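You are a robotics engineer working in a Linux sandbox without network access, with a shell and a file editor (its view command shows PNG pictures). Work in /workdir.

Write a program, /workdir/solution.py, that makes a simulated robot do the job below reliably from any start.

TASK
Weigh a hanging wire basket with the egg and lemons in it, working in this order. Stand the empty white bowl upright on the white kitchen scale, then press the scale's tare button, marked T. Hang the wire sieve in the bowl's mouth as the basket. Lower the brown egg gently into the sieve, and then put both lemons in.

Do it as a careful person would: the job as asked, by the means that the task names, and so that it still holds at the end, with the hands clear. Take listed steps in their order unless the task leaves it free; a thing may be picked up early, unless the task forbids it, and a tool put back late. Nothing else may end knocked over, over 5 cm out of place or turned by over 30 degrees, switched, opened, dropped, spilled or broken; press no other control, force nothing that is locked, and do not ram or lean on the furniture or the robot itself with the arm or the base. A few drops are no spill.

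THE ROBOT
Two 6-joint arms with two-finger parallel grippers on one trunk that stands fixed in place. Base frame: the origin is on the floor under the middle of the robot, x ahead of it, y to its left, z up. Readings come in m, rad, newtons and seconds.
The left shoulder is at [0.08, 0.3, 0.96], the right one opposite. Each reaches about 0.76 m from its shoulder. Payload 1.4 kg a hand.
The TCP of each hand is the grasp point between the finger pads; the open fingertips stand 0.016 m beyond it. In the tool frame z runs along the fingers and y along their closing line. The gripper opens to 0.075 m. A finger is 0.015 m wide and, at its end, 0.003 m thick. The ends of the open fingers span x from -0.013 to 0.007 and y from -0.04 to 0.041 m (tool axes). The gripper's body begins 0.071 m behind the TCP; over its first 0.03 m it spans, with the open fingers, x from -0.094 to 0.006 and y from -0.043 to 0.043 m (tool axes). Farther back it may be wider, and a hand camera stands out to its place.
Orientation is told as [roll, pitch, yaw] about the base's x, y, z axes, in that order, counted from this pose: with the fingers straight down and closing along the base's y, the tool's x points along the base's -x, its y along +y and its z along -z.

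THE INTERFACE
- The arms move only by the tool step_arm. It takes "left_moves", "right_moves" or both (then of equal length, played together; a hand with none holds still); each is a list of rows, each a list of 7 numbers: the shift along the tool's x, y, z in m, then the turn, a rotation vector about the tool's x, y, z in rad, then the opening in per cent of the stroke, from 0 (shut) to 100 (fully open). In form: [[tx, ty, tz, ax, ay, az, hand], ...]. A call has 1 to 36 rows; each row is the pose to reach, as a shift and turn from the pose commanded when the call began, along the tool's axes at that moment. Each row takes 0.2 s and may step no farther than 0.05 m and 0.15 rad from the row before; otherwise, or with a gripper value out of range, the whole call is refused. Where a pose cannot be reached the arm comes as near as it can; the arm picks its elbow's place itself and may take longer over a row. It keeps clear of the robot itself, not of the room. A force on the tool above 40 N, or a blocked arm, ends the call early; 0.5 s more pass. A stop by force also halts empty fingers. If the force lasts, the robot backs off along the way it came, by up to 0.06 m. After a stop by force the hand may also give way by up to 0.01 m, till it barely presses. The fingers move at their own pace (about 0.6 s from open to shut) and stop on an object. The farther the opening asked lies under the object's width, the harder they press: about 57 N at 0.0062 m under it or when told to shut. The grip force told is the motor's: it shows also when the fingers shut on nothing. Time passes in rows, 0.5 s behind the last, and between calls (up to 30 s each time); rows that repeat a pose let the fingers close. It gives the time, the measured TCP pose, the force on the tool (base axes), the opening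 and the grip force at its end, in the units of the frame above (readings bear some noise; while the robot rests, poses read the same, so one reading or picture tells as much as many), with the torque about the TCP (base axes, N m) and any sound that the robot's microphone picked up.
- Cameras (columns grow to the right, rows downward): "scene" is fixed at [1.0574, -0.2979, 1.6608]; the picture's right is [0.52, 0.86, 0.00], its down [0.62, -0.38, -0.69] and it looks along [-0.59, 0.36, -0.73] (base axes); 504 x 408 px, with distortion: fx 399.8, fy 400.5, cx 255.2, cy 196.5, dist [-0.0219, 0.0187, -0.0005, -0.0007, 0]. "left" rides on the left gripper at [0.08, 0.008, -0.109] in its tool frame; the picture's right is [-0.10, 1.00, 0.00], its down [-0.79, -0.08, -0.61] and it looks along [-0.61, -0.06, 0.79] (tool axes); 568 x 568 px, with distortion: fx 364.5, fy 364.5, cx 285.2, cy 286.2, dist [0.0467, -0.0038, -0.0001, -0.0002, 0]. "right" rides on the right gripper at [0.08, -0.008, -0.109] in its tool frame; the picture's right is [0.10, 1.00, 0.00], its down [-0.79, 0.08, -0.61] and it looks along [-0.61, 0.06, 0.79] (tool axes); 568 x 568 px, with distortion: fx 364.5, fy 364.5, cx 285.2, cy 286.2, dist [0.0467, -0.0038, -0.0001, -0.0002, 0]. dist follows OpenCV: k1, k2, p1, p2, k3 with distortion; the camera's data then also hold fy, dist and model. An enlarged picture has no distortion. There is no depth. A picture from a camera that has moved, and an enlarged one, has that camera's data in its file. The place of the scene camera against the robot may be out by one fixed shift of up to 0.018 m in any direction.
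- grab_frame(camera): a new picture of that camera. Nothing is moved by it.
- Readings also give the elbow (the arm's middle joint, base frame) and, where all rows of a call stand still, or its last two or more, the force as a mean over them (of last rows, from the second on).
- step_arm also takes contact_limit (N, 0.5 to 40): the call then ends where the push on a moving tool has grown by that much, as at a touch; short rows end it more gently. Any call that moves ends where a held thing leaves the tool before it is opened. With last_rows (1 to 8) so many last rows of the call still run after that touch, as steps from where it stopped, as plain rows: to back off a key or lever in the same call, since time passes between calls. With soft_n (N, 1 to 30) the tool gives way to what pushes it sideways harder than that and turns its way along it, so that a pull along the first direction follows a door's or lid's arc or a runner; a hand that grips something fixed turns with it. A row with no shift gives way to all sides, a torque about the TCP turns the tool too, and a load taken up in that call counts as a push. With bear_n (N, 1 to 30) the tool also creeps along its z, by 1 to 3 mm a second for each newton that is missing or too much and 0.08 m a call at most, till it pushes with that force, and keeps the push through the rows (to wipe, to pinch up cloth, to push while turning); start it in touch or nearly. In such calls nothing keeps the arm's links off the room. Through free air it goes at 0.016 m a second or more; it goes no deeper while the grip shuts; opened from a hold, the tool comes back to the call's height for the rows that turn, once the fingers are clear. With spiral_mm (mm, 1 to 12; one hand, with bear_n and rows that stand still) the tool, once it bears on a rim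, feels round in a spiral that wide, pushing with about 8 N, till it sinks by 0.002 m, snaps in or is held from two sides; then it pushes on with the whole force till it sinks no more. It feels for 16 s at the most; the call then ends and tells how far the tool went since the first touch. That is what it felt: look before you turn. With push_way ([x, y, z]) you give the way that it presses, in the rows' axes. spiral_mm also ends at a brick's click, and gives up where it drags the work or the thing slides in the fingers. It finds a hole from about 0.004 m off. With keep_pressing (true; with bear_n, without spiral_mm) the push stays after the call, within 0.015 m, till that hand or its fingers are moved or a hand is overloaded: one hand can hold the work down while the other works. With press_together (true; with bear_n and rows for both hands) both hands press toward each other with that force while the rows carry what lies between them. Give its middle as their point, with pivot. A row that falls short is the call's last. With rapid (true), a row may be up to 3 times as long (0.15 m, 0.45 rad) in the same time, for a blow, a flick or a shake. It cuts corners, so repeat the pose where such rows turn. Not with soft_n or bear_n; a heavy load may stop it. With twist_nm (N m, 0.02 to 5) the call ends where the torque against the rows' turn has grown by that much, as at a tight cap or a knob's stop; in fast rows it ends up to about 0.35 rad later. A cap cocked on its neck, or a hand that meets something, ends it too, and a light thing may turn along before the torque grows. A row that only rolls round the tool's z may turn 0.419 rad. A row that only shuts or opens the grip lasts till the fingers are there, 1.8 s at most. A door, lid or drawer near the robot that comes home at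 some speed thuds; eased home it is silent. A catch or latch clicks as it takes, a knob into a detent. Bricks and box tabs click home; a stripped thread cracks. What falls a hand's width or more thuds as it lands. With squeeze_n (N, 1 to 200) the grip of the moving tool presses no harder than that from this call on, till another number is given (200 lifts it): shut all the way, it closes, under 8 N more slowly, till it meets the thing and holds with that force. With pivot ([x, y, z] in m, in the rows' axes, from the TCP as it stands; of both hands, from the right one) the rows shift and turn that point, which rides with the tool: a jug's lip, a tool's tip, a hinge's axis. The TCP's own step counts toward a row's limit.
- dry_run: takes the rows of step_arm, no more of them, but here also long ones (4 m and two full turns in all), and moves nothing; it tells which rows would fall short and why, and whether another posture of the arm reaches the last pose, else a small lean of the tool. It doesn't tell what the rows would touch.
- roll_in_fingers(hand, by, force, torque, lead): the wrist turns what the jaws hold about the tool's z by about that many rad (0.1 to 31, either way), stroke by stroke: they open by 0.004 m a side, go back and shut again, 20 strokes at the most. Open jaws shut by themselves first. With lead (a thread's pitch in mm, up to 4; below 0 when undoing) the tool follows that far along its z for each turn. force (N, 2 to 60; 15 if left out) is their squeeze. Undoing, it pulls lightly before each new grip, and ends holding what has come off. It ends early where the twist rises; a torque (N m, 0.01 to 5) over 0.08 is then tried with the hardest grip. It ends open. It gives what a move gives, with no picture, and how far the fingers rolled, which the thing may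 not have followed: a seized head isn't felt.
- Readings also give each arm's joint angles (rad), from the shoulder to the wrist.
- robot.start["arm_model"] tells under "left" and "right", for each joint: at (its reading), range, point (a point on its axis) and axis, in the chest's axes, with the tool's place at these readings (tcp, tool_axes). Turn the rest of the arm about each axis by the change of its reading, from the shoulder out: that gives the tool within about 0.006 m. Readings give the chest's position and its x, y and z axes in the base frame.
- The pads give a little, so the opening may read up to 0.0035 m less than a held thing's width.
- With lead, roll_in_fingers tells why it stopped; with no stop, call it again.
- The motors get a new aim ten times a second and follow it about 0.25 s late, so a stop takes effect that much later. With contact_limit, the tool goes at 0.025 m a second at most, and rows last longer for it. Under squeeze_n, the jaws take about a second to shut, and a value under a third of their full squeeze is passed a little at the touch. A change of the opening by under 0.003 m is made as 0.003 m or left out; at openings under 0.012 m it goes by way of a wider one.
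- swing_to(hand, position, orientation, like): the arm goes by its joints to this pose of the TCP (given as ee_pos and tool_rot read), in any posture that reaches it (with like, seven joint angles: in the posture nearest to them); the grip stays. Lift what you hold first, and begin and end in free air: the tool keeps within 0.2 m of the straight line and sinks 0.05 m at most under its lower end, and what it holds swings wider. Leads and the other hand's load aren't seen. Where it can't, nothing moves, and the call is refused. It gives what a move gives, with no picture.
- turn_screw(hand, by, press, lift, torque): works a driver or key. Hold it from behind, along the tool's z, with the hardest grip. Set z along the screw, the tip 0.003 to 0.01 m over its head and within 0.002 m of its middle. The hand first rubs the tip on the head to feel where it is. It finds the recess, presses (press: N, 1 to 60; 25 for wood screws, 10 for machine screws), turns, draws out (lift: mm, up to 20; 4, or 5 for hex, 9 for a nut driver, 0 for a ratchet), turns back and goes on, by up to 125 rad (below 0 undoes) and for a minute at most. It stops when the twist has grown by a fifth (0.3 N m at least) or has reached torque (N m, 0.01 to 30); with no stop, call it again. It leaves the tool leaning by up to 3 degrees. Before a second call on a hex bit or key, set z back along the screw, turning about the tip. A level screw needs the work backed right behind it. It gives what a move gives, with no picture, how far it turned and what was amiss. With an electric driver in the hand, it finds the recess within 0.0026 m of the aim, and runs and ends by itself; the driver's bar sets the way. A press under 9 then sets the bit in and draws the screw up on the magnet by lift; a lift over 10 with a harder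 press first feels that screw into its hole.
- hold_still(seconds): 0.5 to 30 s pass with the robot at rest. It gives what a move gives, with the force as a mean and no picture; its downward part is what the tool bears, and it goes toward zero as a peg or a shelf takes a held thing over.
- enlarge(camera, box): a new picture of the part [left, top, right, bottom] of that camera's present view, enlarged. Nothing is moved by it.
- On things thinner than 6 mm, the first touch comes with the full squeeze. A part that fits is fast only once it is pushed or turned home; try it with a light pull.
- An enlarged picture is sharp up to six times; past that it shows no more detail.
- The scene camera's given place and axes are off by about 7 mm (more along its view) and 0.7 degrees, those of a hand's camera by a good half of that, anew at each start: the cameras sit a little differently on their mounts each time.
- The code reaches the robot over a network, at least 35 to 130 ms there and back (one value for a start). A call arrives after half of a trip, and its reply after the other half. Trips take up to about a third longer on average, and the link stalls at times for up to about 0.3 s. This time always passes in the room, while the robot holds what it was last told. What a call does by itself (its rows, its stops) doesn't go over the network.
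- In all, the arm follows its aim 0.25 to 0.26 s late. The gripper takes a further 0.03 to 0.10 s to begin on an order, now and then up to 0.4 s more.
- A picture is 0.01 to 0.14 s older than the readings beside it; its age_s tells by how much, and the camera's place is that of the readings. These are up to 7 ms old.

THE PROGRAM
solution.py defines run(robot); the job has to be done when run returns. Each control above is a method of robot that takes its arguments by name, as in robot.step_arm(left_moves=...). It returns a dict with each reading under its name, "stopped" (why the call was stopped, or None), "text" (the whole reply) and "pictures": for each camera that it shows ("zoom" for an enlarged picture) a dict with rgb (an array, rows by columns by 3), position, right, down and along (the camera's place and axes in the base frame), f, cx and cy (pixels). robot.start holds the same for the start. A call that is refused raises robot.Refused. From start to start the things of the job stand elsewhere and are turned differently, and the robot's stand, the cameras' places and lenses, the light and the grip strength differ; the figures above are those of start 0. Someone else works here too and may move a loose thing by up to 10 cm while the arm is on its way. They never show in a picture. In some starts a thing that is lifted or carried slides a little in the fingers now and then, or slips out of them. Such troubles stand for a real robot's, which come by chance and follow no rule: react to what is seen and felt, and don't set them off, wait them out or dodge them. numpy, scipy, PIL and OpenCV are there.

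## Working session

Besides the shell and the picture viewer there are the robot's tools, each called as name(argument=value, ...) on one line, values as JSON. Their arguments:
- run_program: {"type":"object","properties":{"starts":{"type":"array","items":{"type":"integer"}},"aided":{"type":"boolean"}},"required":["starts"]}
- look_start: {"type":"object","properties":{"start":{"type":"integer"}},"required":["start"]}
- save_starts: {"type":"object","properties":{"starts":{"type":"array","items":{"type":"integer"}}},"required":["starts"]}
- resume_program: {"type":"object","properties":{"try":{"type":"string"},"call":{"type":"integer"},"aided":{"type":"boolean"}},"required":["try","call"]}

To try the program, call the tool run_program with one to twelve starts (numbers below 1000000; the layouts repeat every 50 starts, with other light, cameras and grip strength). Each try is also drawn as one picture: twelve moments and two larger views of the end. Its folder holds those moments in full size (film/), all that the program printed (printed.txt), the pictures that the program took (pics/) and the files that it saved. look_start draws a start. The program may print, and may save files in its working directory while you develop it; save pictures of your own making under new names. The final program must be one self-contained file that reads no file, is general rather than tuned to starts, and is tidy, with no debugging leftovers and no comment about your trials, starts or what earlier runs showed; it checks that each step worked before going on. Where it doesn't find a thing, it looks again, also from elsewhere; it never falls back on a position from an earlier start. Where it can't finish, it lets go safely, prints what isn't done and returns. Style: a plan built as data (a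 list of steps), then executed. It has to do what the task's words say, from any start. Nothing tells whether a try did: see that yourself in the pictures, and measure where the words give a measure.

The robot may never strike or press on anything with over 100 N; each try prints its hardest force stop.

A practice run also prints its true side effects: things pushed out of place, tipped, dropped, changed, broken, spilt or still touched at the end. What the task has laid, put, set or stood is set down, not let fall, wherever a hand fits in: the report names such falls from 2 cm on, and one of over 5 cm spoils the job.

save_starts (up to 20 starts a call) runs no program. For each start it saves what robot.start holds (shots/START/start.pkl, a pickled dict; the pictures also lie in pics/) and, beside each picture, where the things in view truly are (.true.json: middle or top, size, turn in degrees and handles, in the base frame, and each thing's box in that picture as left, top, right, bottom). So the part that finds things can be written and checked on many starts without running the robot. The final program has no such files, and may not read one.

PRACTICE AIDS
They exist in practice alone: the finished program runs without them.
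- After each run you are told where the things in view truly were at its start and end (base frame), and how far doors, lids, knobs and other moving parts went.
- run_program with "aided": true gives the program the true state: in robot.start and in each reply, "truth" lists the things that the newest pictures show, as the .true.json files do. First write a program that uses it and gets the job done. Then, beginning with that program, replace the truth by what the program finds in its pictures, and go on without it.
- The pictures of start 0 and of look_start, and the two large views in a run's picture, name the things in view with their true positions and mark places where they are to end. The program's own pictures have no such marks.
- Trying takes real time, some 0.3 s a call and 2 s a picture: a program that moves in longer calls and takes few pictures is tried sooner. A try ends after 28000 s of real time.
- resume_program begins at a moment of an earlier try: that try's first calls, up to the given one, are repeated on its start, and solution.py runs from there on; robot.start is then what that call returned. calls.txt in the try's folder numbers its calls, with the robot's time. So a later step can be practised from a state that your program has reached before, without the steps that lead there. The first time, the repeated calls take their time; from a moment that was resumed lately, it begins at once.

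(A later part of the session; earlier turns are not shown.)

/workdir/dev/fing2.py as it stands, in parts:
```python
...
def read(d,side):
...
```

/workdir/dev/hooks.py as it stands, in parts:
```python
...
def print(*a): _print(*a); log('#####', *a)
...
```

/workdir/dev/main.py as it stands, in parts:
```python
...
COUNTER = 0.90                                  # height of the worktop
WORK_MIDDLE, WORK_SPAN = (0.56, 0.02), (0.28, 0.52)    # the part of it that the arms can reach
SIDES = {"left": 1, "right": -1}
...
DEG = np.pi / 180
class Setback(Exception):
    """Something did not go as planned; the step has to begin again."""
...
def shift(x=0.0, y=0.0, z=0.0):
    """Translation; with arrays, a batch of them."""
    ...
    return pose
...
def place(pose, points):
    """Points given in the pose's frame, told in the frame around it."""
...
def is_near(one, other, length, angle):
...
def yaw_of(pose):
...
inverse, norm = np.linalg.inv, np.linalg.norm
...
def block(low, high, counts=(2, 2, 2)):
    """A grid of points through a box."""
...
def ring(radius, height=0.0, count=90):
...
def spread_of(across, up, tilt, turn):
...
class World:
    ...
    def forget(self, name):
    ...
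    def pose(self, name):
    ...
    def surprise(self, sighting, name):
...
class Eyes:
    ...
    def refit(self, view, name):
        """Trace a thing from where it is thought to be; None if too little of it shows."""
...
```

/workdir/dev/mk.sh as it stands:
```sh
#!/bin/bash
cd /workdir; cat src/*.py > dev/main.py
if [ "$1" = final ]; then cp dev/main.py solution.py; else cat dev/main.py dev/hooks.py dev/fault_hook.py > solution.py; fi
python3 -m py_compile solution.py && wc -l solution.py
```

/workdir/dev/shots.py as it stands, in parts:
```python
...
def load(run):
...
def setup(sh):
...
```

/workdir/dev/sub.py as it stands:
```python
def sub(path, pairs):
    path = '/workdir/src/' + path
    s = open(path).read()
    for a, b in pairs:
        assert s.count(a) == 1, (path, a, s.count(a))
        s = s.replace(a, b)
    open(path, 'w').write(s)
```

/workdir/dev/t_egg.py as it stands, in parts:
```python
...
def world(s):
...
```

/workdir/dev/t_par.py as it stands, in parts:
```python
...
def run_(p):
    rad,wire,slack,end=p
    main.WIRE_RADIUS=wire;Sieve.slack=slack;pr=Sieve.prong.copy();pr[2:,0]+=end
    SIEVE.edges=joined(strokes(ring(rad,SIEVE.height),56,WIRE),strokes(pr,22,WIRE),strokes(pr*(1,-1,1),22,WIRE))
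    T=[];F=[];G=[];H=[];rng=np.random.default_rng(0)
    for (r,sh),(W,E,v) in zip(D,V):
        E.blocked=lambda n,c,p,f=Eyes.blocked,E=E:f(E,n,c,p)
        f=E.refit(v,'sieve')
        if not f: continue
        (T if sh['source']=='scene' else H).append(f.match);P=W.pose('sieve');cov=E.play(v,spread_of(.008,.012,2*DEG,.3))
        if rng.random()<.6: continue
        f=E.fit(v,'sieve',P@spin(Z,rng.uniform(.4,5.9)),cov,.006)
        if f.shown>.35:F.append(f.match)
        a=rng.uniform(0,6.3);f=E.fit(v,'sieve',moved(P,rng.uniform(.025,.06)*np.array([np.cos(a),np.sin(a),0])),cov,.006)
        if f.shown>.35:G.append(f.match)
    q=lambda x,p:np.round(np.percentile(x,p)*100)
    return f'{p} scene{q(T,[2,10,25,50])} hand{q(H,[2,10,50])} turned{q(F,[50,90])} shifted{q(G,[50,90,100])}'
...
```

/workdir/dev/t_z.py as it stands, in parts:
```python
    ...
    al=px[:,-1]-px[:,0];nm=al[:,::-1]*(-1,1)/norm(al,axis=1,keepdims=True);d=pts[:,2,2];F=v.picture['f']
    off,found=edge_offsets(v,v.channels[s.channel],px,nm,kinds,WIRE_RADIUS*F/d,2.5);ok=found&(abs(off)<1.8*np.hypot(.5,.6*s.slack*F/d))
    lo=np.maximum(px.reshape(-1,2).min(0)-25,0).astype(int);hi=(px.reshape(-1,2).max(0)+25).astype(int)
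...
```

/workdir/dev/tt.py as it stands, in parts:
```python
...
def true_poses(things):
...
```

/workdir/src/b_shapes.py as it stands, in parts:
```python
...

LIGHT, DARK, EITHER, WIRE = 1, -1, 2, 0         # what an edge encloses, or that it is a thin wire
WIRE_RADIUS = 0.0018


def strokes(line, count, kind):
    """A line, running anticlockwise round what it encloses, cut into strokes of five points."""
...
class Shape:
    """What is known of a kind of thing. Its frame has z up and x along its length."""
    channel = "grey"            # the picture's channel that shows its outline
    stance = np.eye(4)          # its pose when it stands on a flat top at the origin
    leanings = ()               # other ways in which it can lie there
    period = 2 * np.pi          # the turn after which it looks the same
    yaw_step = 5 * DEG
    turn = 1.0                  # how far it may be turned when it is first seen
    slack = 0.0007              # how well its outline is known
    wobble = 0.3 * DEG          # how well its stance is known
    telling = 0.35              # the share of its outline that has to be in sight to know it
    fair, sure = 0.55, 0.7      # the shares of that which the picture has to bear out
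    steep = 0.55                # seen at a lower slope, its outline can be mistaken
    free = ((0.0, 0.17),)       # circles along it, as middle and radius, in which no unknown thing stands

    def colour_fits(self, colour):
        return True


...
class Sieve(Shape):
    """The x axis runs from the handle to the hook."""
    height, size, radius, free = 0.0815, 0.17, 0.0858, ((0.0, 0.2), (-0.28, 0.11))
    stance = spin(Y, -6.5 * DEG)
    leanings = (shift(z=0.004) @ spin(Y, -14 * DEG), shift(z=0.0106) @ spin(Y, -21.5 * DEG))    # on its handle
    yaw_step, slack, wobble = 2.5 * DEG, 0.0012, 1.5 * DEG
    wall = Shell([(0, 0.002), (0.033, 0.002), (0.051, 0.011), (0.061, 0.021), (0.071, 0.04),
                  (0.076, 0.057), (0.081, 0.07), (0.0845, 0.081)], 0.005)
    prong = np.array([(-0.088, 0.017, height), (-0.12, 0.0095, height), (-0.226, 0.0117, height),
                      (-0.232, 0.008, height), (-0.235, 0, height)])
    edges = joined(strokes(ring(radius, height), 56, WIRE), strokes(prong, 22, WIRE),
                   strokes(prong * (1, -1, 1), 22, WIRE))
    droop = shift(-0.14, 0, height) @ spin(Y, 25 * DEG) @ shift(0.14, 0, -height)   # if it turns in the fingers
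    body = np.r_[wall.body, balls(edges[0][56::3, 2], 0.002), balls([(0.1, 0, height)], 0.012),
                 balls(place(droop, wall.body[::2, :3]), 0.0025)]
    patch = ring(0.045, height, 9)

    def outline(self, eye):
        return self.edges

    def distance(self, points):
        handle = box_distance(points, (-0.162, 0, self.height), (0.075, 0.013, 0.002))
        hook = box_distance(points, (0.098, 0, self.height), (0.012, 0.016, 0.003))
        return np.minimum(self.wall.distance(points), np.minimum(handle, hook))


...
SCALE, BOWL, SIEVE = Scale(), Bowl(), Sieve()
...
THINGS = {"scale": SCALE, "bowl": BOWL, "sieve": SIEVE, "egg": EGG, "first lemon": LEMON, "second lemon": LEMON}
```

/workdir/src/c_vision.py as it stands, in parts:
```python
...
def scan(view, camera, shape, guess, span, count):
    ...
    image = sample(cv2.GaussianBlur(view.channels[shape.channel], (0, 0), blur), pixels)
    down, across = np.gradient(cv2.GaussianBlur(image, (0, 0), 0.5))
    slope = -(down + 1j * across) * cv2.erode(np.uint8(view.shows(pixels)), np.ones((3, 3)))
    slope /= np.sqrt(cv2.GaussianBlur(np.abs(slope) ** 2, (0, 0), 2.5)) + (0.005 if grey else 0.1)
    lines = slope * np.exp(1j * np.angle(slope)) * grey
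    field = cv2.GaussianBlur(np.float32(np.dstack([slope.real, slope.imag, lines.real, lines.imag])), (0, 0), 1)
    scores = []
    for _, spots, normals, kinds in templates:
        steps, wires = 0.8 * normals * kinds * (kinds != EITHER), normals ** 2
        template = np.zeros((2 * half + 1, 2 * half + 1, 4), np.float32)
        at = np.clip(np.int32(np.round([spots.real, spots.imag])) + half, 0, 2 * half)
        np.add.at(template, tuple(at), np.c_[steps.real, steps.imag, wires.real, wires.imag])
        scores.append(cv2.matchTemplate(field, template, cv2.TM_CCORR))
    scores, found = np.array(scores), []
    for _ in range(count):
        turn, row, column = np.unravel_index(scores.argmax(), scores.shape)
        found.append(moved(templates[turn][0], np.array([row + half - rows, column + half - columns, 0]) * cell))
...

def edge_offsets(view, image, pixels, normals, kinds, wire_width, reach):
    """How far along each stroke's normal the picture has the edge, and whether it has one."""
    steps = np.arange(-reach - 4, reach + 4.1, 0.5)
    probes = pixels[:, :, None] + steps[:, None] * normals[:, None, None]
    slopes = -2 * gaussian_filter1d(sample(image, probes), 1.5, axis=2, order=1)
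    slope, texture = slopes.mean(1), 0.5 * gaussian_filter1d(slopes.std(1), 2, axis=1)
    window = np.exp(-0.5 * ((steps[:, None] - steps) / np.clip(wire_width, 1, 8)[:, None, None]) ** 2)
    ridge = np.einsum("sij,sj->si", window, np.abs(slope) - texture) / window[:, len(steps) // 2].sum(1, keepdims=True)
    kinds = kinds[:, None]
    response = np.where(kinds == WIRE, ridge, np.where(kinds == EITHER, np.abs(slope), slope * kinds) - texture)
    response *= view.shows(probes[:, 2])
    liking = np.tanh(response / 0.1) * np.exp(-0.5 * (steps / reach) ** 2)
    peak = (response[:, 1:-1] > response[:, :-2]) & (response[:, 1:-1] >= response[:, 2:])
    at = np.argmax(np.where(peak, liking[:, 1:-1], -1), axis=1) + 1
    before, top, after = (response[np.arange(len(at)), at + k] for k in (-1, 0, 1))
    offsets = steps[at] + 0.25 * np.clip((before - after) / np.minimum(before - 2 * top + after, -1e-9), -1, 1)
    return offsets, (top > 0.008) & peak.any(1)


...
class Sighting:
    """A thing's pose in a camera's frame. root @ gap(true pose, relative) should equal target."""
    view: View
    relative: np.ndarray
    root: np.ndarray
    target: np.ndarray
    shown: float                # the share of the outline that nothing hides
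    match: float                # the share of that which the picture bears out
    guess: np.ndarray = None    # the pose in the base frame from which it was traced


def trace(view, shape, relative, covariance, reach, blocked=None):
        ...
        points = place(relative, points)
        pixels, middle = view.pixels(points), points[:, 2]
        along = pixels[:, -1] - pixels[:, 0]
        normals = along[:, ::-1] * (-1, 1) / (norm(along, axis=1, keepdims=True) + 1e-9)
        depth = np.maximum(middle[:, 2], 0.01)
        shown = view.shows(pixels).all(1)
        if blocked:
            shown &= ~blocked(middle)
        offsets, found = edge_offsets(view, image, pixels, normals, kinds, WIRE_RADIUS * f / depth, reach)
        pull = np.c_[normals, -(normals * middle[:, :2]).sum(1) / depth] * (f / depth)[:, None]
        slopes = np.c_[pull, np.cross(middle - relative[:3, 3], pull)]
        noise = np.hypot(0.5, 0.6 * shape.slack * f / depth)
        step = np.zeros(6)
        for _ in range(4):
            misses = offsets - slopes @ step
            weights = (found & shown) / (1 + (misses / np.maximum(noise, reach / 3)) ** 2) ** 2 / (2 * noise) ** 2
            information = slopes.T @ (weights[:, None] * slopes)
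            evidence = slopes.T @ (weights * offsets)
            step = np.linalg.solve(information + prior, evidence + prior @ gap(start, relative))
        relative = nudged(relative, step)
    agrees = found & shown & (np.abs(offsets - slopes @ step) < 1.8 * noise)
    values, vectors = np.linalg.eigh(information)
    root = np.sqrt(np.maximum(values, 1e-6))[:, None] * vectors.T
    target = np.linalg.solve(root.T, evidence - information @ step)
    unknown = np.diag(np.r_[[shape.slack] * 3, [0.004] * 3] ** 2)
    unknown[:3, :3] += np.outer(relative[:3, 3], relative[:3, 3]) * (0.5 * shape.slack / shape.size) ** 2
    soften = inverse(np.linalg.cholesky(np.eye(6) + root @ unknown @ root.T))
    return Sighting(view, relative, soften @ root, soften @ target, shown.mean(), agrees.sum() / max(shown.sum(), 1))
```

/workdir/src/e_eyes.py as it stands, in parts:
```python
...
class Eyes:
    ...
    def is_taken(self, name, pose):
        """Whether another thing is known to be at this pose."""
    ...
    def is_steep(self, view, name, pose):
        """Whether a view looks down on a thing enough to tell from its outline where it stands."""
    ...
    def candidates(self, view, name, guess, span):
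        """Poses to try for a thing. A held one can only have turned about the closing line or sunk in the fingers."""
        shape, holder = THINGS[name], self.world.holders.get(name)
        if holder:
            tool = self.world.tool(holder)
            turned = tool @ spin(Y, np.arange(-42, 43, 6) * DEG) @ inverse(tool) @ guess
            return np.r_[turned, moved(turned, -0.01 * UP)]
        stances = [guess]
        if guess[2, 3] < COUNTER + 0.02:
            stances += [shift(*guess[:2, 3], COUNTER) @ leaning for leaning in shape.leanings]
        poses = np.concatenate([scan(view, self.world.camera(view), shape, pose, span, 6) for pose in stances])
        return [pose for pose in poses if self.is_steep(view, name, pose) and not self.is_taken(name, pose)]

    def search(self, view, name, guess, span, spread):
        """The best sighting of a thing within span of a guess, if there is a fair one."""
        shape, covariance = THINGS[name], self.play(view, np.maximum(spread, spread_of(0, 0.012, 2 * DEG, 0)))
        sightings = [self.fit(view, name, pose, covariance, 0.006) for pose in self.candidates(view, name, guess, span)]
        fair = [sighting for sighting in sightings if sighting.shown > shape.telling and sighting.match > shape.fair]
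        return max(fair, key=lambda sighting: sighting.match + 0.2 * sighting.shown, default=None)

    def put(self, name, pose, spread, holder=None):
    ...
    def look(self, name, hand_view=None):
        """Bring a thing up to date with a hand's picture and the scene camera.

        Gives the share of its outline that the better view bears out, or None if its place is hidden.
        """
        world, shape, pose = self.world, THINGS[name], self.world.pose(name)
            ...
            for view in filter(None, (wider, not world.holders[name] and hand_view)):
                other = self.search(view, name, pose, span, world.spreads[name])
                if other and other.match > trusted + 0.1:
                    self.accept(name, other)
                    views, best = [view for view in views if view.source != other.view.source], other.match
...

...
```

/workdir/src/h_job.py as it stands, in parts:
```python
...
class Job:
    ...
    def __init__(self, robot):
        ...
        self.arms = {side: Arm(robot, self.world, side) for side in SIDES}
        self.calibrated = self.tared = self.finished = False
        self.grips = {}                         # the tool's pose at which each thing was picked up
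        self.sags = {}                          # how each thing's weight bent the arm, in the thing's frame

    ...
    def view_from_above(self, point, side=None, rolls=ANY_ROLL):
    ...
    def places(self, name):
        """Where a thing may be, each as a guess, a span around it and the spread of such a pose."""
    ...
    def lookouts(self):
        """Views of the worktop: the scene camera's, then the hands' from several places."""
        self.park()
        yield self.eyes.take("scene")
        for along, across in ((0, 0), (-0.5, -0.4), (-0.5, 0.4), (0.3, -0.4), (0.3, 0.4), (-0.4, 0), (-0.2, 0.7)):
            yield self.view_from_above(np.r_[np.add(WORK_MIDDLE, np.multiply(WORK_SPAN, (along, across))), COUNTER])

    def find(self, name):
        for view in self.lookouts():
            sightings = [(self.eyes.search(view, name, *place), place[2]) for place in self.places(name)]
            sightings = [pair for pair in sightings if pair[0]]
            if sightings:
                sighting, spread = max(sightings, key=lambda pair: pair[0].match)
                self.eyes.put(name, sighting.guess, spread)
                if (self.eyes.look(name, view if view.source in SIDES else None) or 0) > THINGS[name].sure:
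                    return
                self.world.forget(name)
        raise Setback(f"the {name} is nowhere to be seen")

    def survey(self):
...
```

```bash
cd /workdir; python3 - <<'E'
exec(open('/workdir/dev/sub.py').read())
sub('b_shapes.py',[
('''LIGHT, DARK, EITHER, WIRE = 1, -1, 2, 0         # what an edge encloses, or that it is a thin wire
WIRE_RADIUS = 0.0018
''','''LIGHT, DARK, EITHER = 1, -1, 2                  # kinds of stroke: an edge, named after what it encloses,
WIRE, HOOP = 3, 4                               # a free wire, and one that borders a surface
WIRE_RADIUS, HOOP_RADIUS = 0.0018, 0.0024
REJECT = 0.7
'''),
('strokes(ring(radius, height), 56, WIRE)','strokes(ring(radius, height), 56, HOOP)'),
])
sub('c_vision.py',[
("0.8 * normals * kinds * (kinds != EITHER), normals ** 2","0.8 * normals * kinds * (kinds < EITHER), normals ** 2"),
('''def edge_offsets(view, image, pixels, normals, kinds, wire_width, reach):
    """How far along each stroke's normal the picture has the edge, and whether it has one."""
''','''def edge_offsets(view, image, pixels, normals, kinds, zoom, reach):
    """How far along each stroke's normal the picture has the edge, and whether it has one. zoom is pixels a metre."""
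'''),
('''    window = np.exp(-0.5 * ((steps[:, None] - steps) / np.clip(wire_width, 1, 8)[:, None, None]) ** 2)
    ridge = np.einsum("sij,sj->si", window, np.abs(slope) - texture) / window[:, len(steps) // 2].sum(1, keepdims=True)
    kinds = kinds[:, None]
    response = np.where(kinds == WIRE, ridge, np.where(kinds == EITHER, np.abs(slope), slope * kinds) - texture)
''','''    width = np.clip(zoom * np.where(kinds == HOOP, HOOP_RADIUS, WIRE_RADIUS), 1, 8)[:, None, None]
    window = np.exp(-0.5 * ((steps[:, None] - steps) / width) ** 2) / (5 * width)
    edge, kinds = np.abs(slope) - texture, kinds[:, None]
    ridge, step = (np.einsum("sij,sj->si", window, profile) for profile in (edge, slope))
    response = np.select([kinds == WIRE, kinds == HOOP, kinds == EITHER], [ridge - REJECT * np.abs(step), ridge, edge],
                         slope * kinds - texture)
'''),
("normals, kinds, WIRE_RADIUS * f / depth, reach)","normals, kinds, f / depth, reach)"),
('''    values, vectors = np.linalg.eigh(information)
''','''    parts = [part for part in (shown & (kinds == kind) for kind in set(kinds)) if part.sum() >= 15]
    match = agrees.sum() / max(shown.sum(), 1)
    match = np.sqrt(match * min([match] + [agrees[part].mean() for part in parts]))
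    values, vectors = np.linalg.eigh(information)
'''),
("shown.mean(), agrees.sum() / max(shown.sum(), 1))","shown.mean(), match)"),
("    match: float                # the share of that which the picture bears out","    match: float                # the share of that which the picture bears out, less if one part of it fails"),
])
sub('../dev/t_par.py',[
("rad,wire,slack,end=p","rad,wire,hoop,slack,end,rej=p;main.HOOP_RADIUS=hoop;main.REJECT=rej"),
("SIEVE.height),56,WIRE)","SIEVE.height),56,HOOP)"),
])
sub('../dev/t_z.py',[("kinds,WIRE_RADIUS*F/d,2.5)","kinds,F/d,2.5)")])
E
cd dev; time python3 t_par.py "[(.0864,.0018,.0018,.0015,.001,0),(.0864,.0018,.0024,.0015,.001,0),(.0864,.0018,.0024,.0015,.001,.5),(.0864,.0018,.0024,.0015,.001,1),(.0864,.0024,.0024,.0015,.001,.5),(.0864,.0024,.0024,.0015,.001,1),(.0864,.0018,.003,.0015,.001,.7),(.0864,.0018,.0024,.002,.001,.7)]"
```

```text
200
(0.0864, 0.0018, 0.0018, 0.0015, 0.001, 0) scene[63. 69. 75. 82.] hand[62. 69. 89.] turned[30. 53.] shifted[23. 42. 75.]
(0.0864, 0.0018, 0.0024, 0.0015, 0.001, 0) scene[64. 70. 76. 82.] hand[62. 65. 90.] turned[30. 53.] shifted[21. 43. 65.]
(0.0864, 0.0018, 0.0024, 0.0015, 0.001, 0.5) scene[67. 73. 78. 84.] hand[51. 67. 88.] turned[22. 49.] shifted[23. 38. 58.]
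(0.0864, 0.0018, 0.0024, 0.0015, 0.001, 1) scene[66. 72. 78. 83.] hand[53. 67. 84.] turned[15. 42.] shifted[21. 37. 58.]
(0.0864, 0.0024, 0.0024, 0.0015, 0.001, 0.5) scene[66. 73. 78. 84.] hand[54. 69. 87.] turned[20. 50.] shifted[21. 38. 58.]
(0.0864, 0.0024, 0.0024, 0.0015, 0.001, 1) scene[65. 72. 77. 83.] hand[53. 68. 80.] turned[16. 44.] shifted[21. 37. 58.]
(0.0864, 0.0018, 0.003, 0.0015, 0.001, 0.7) scene[67. 74. 79. 85.] hand[53. 62. 86.] turned[19. 47.] shifted[20. 37. 59.]
(0.0864, 0.0018, 0.0024, 0.002, 0.001, 0.7) scene[69. 75. 83. 88.] hand[59. 70. 90.] turned[20. 55.] shifted[25. 41. 61.]
real	1m16.327s
user	2m17.476s
sys	0m3.202s
```

```bash
cd /workdir; python3 - <<'E'
exec(open('/workdir/dev/sub.py').read())
sub('b_shapes.py',[
('''WIRE_RADIUS, HOOP_RADIUS = 0.0018, 0.0024
REJECT = 0.7
''','''WIRE_RADIUS = 0.0024
'''),
('0.17, 0.0858,','0.17, 0.0864,'),
('2.5 * DEG, 0.0012, 1.5 * DEG','2.5 * DEG, 0.0018, 1.5 * DEG'),
('(-0.226, 0.0117, height)','(-0.225, 0.0117, height)'),
('(-0.232, 0.008, height), (-0.235, 0, height)','(-0.231, 0.008, height), (-0.234, 0, height)'),
])
sub('c_vision.py',[
('''kinds, zoom, reach):
    """How far along each stroke's normal the picture has the edge, and whether it has one. zoom is pixels a metre."""
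''','''kinds, wire_width, reach):
    """How far along each stroke's normal the picture has the edge, and whether it has one."""
'''),
('np.clip(zoom * np.where(kinds == HOOP, HOOP_RADIUS, WIRE_RADIUS), 1, 8)','np.clip(wire_width, 1, 8)'),
('ridge - REJECT * np.abs(step)','ridge - np.abs(step) / 2'),
("normals, kinds, f / depth, reach)","normals, kinds, WIRE_RADIUS * f / depth, reach)"),
])
sub('../dev/t_z.py',[("kinds,F/d,2.5)","kinds,WIRE_RADIUS*F/d,2.5)")])
E
cd dev; cat > t_all.py <<'E'
"refit every saved first fit of a thing with the present code; old and new matches"
from shots import *
from multiprocessing import Pool
n=sys.argv[1]
def one(p):
    o=[]
    for sh in pickle.load(open(p,'rb')):
        fs=[f for f in sh['fits'] if f['name']==n]
        if not fs or n not in sh['world']['poses']: continue
        W,E,v=setup(sh);f=E.refit(v,n)
        old=max(f['match'] for f in fs[:2])
        if f and old>.6:o.append((p.split('/')[-2],sh['source'],sh['call'],old,f.match,f.shown,W.surprise(f,n)))
    return o
if __name__=='__main__':
    o=sum(Pool(2).map(one,sorted(glob.glob('/workdir/runs/01[56]*/shots.pkl'))),[])
    for src in(1,0):
        a=np.array([x[3:] for x in o if (x[1]=='scene')==src]);print('scene' if src else 'hand',len(a),'old',np.percentile(a[:,0],[2,10,50])*100,'new',np.percentile(a[:,1],[2,10,50])*100,'surprise',np.percentile(a[:,3],[50,90,99]))
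    print(' '.join(f'{r}:{c}({s[0]} {a:.2f}>{b:.2f})' for r,s,c,a,b,_,_ in sorted(o,key=lambda x:x[4])[:8]))
E
time python3 t_all.py sieve; python3 t_all.py scale
```

```text
scene 353 old [62.  70.  81.2] new [65.7 74.6 87.8] surprise [1.  1.9 2.6]
hand 296 old [64.8 72.4 86.3] new [44.2 74.2 88.7] surprise [1.  1.9 3. ]
016_start116:103(s 0.61>0.09) 015_start19:24(l 0.81>0.19) 015_start56:27(l 0.77>0.22) 016_start118:24(l 0.74>0.23) 016_start105:121(r 0.80>0.30) 016_start116:25(l 0.84>0.41) 016_start115:24(l 0.68>0.42) 015_start53:127(r 0.68>0.44)
scene 114 old [75.1 81.3 93.8] new [52.8 71.8 91.6] surprise [0.9 1.6 1.9]
hand 170 old [73.2 78.  97. ] new [67.  73.6 95.7] surprise [0.9 1.7 2.6]
016_start105:78(s 0.78>0.40) 016_start105:81(s 0.78>0.40) 016_start101:43(s 0.75>0.52) 016_start101:79(s 0.75>0.55) 016_start118:83(r 0.71>0.56) 016_start110:46(l 0.80>0.58) 016_start110:4(s 0.73>0.63) 016_start109:12(s 0.80>0.65)
real	0m35.879s
user	1m1.771s
sys	0m1.634s
```

```bash
cd /workdir/dev; python3 t_z.py sieve 330 016_start116:103 015_start19:24 015_start56:27 016_start105:121 016_start116:25 015_start53:127; cp ../view/a.png ../view/b.png; python3 t_z.py scale 330 016_start105:78 016_start101:43 016_start118:83 016_start110:4; python3 - <<'E'
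import cv2,numpy as np
a,b=cv2.imread('../view/b.png'),cv2.imread('../view/a.png');w=max(a.shape[1],b.shape[1])
cv2.imwrite('../view/a.png',np.concatenate([cv2.copyMakeBorder(x,0,0,0,w-x.shape[1],0) for x in(a,b)]))
E
```

```text
(no output)
```

View /workdir/view/a.png

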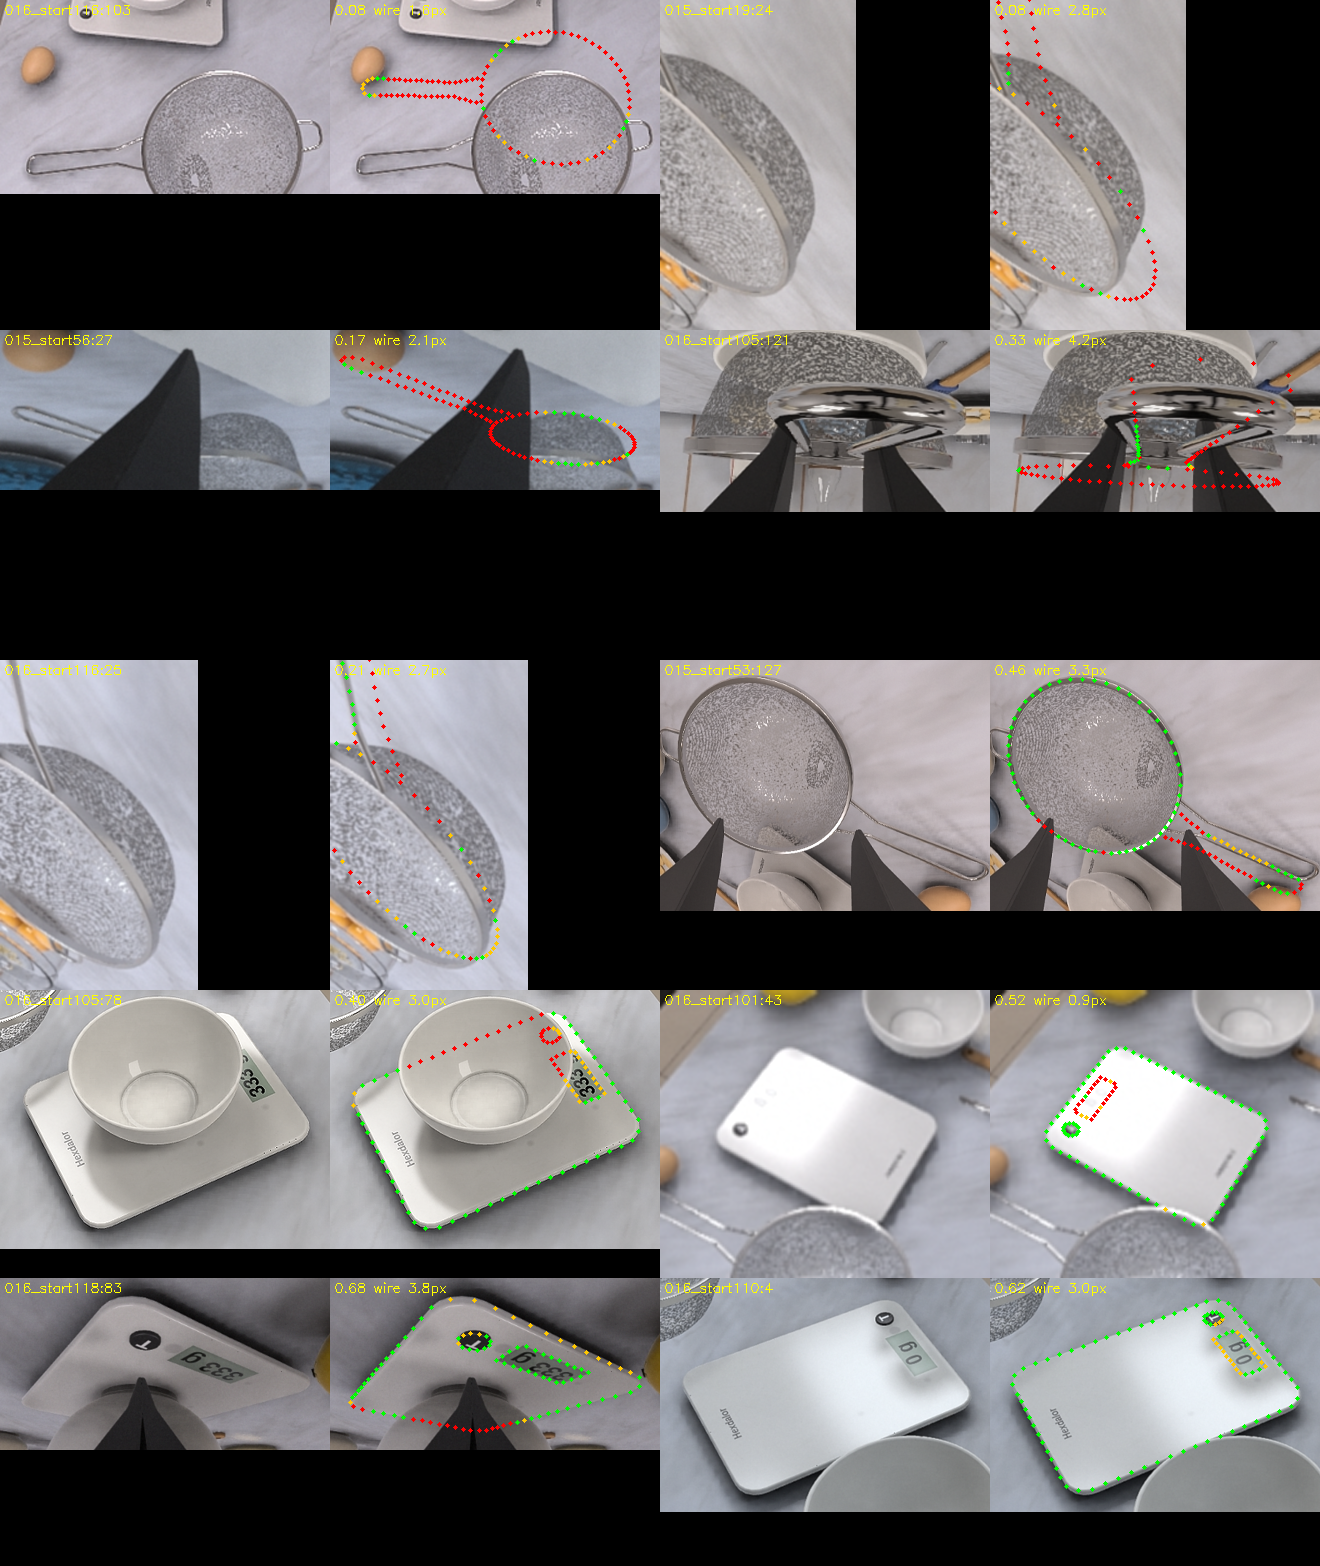

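```bash
cd /workdir; python3 - <<'E'
exec(open('/workdir/dev/sub.py').read())
sub('c_vision.py',[
('''    parts = [part for part in (shown & (kinds == kind) for kind in set(kinds)) if part.sum() >= 15]
    match = agrees.sum() / max(shown.sum(), 1)
    match = np.sqrt(match * min([match] + [agrees[part].mean() for part in parts]))
''','''    match = agrees.sum() / max(shown.sum(), 1)
    parts = [agrees[part].mean() for part in (shown & (kinds == WIRE), shown & (kinds == HOOP)) if part.sum() >= 15]
    match = np.sqrt(match * min([match, *parts]))
'''),
("the share of that which the picture bears out, less if one part of it fails","the share of that which the picture bears out; less if a whole wire is missing"),
])
sub('b_shapes.py',[
('''    fair, sure = 0.55, 0.7      # the shares of that which the picture has to bear out
''','''    faint, fair, sure = 0.3, 0.55, 0.7          # the shares of that which the picture has to bear out
'''),
('yaw_step, slack, wobble = 2.5 * DEG, 0.0018, 1.5 * DEG','yaw_step, slack, wobble, steep = 2.5 * DEG, 0.0018, 1.5 * DEG, 0.4'),
])
sub('e_eyes.py',[
('''        return [pose for pose in poses if self.is_steep(view, name, pose) and not self.is_taken(name, pose)]
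''','''        return [pose for pose in poses
                if (view.source == "scene" or self.is_steep(view, name, pose)) and not self.is_taken(name, pose)]
'''),
('''        """The best sighting of a thing within span of a guess, if there is a fair one."""
''','''        """Sightings of a thing within span of a guess, down to faint ones, the best first."""
'''),
('''        fair = [sighting for sighting in sightings if sighting.shown > shape.telling and sighting.match > shape.fair]
        return max(fair, key=lambda sighting: sighting.match + 0.2 * sighting.shown, default=None)
''','''        kept = [sighting for sighting in sightings if sighting.shown > shape.telling and sighting.match > shape.faint]
        return sorted(kept, key=lambda sighting: -sighting.match - 0.2 * sighting.shown)
'''),
('''                other = self.search(view, name, pose, span, world.spreads[name])
                if other and other.match > trusted + 0.1:
''','''                other = next(iter(self.search(view, name, pose, span, world.spreads[name])), None)
                if other and other.match > max(trusted + 0.1, shape.fair):
'''),
])
sub('h_job.py',[
('''    def find(self, name):
        for view in self.lookouts():
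            sightings = [(self.eyes.search(view, name, *place), place[2]) for place in self.places(name)]
            sightings = [pair for pair in sightings if pair[0]]
            if sightings:
                sighting, spread = max(sightings, key=lambda pair: pair[0].match)
                self.eyes.put(name, sighting.guess, spread)
                if (self.eyes.look(name, view if view.source in SIDES else None) or 0) > THINGS[name].sure:
                    return
                self.world.forget(name)
        raise Setback(f"the {name} is nowhere to be seen")
''','''    def hints(self, view, name, count=3):
        """The likeliest places of a thing in a view, each as a pose and its spread."""
        sightings = [(sighting, spread) for guess, span, spread in self.places(name)
                     for sighting in self.eyes.search(view, name, guess, span, spread)]
        hints = []
        for sighting, spread in sorted(sightings, key=lambda pair: -pair[0].match):
            if not any(is_near(sighting.guess, pose, 0.05, np.inf) for pose, _ in hints):
                hints.append((sighting.guess, spread))
        return hints[:count]

    def find(self, name):
        """Follow up each view's hints with an enlarged picture and, if that leaves doubt, with a hand's."""
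        shape = THINGS[name]
        for view in self.lookouts():
            for guess, spread in self.hints(view, name):
                self.eyes.put(name, guess, spread)
                match = self.eyes.look(name)
                if match is None or shape.faint + 0.1 < match <= shape.sure:
                    match = self.eyes.look(name, self.view_from_above(self.world.pose(name)[:3, 3]))
                if (match or 0) > shape.sure:
                    return
                self.world.forget(name)
        raise Setback(f"the {name} is nowhere to be seen")
'''),
])
E
cd dev; time python3 t_rank2.py; python3 - <<'E'
from shots import *
import tt
S=load('016_start109')
for sh in S[4:12]:
    W,E,v=setup(sh);T=tt.true_poses(sh['truth'])['sieve']
    o=E.search(v,'sieve',shift(*WORK_MIDDLE,COUNTER)@SIEVE.stance,WORK_SPAN,spread_of(0.1,SIEVE.slack,SIEVE.wobble,1))
    print(sh['call'],sh['source'],[(round(float(f.match),2),int(norm((f.guess-T)[:2,3])*1e3),int(np.degrees(yaw_of(f.guess)))) for f in o[:4]])
E
```

```text
10:92/52 2:94/40 4:86/39 6:90/44 7:98/40 9:78/59 11:88/48 12:86/58 13:85/48 14:84/52 15:83/54 16:80/54 5:97/42 8:73/44 17:87/60 18:76/45 19:79/46 50:85/49 51:78/46 52:85/62 53:85/36 54:78/49 104:66/63 17:87/60 19:79/46 52:82/62 53:85/36 56:79/62 100:77/54 101:58/64 103:76/63 105:80/43 107:80/37 109:56/44 110:74/50 112:83/37 113:90/49 115:92/46 116:85/46 118:76/47 200:78/65 201:72/56 202:79/42 203:75/43 204:95/60 205:68/47 206:85/58 207:49/51 208:80/47 209:0/67 210:0/55 211:92/45 212:86/44 213:72/46 214:95/47 215:85/42 216:88/42 217:79/42 218:55/61 219:96/73
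true [ 0.  54.4 76.1 80.9] false [47.5 62.2 72.8] wrong best 5
15 scene [(0.59, 19, 12), (0.57, 241, 97), (0.56, 5, -2), (0.49, 5, 2)]
17 left [(0.31, 474, 95)]
20 right []
23 left [(0.38, 609, 109), (0.38, 440, 92), (0.37, 661, 99), (0.32, 440, 109)]
26 right [(0.31, 149, 175)]
29 left [(0.48, 381, -125), (0.33, 559, -177), (0.31, 513, -157)]
32 left [(0.47, 476, 95), (0.5, 41, -4), (0.41, 470, 99), (0.43, 42, 0)]
34 left [(0.49, 646, 114), (0.46, 680, 95), (0.45, 404, -99), (0.32, 766, 62)]
real	0m9.810s
user	0m17.595s
sys	0m0.665s
```

```bash
cd /workdir; python3 - <<'E'
exec(open('/workdir/dev/sub.py').read())
sub('h_job.py',[
('''        """Views of the worktop: the scene camera's, then the hands' from several places."""
''','''        """Views of the worktop: the scene camera's, then the hands' from several places, never twice the same."""
'''),
('''        for along, across in ((0, 0), (-0.5, -0.4), (-0.5, 0.4), (0.3, -0.4), (0.3, 0.4), (-0.4, 0), (-0.2, 0.7)):
            yield self.view_from_above(np.r_[np.add(WORK_MIDDLE, np.multiply(WORK_SPAN, (along, across))), COUNTER])
''','''        for spot in block((-0.45, -0.55, 0), (0.45, 0.55, 0), (2, 4, 1))[:, :2]:
            spot = WORK_MIDDLE + (spot + self.random.uniform(-0.15, 0.15, 2)) * WORK_SPAN
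            yield self.view_from_above(np.r_[spot, COUNTER])
'''),
('''        self.calibrated = self.tared = self.finished = False
''','''        self.random = np.random.default_rng(0)
        self.calibrated = self.tared = self.finished = False
'''),
])
E
dev/mk.sh; grep -n "travel" runs/016_start110/log.txt | grep "clr -\|/-" | cut -c1-160;  grep -n "travel" runs/016_start105/log.txt | grep "clr 0\|/0 " | cut -c1-160; grep -n "release egg" -B14 runs/016_start112/log.txt | cut -c1-200
```

```text
1827 solution.py
106:[104 173.5]   travel right to [ 390.1  -50.9 1139.4] tilt 42 off [-4.3 -2.3  8.4] 2.1 clr 88/-11 F [-0.2 -1.3 -2.3] w 25.5 g 53.4
116:[116 183.1]   travel right to [ 471.   -61.  1136.6] tilt 48 off [-7.4 -5.3  8.8] 2.5 clr 90/0 F [ 0.2 -0.5 -2.2] w 25.5 g 58.9
168-[166 272.6] plan delivery egg 43.1 tilt 55 rel [26.5 -3.  31. ]
169-[167 277.9]   slide right by [ 3.9  2.2 -6.1] 0deg -> off [ 0.   0.3 -0.4] 0.6 F [ 0.4 -0.2  1.5] w 39.7 g 14.4
170-[168 280.1]   slide right by [ -3.3  -1.9 -65.7] 14deg -> off [ 0.8  1.5 -1.2] 0.1 F [2.3 0.8 0.7] w 39.7 g 14.6
171-[170 280.1] look egg 1.0 [s170:0.19/1.00/0.8 r169:0.00/0.00/0.0] at [ 653.7    5.3 1014.7] yaw 47 tilt 41.1 err [ 9.7 -2.7  0.7] held [-4.1  0.4  3.6] [   0.3 -159.5    0. ]
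172-[171 281.7]   slide right by [  1.   -2.8 -24.3] 5deg -> off [0.2 1.3 1.7] 0.1 F [-5.  -2.9 -0.5] w 39.7 g 13.7
173-[172 282.5]   slide right by [-0.2 -1.3 -1.7] 0deg -> off [ 1.5  1.7 -5.8] 0.2 F [5.  3.8 1.3] w 39.7 g 13.8
174-[173 283.4]   slide right by [ 0.   0.2 -1.2] 0deg -> off [-0.  -0.2  1.1] 0.1 F [4.2 2.3 1.7] w 39.5 g 14.1
175-[174 285.4]   fingers right 50 F [4.9 3.8 0.3] w 50.4 g 0.1 moved [1.4 1.  0.7]
176-[175 288.2]   slide right by [-0.5 -1.5 98. ] 18deg -> off [  0.5  -0.9 -10.5] 1.9 F [ 2.4  2.1 -0.6] w 50.4 g 0.1
177-[176 289.4]   slide right by [-4.5 -2.2 42.6] 0deg -> off [-1.5 -1.4  8.2] 1.2 F [-2.9 -1.5 -2.4] w 50.4 g 0.0
178-[177 291.4]   fingers right 75 F [1.3 0.8 0.1] w 75.0 g 0.1 moved [-0.5 -0.7  2.4]
179-[178 300.8]   travel right to [ 516.   -24.7 1132.7] tilt 42 off [ 2.   2.5 -3.5] 0.2 clr 45/99 F [2.7 1.4 1.4] w 75.0 g 0.0
180-[179 300.8] look sieve 1.0 [r179:0.80/0.68/1.5 r179:0.80/0.80/1.9] at [627.9   4.7 957.2] yaw 8 tilt 0.6 err [ 9.8 -2.2  0.4]
181-[180 300.8] look egg 0.9 [s180:0.62/0.90/0.7 r179:1.00/0.78/0.6 r179:1.00/0.78/0.8 r179:1.00/0.81/0.8] at [653.8  11.7 982.7] yaw 46 tilt 33.4 err [ 8.8 -1.3  1.7]
182:[180 300.8] release egg d8,-1 c-3
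```

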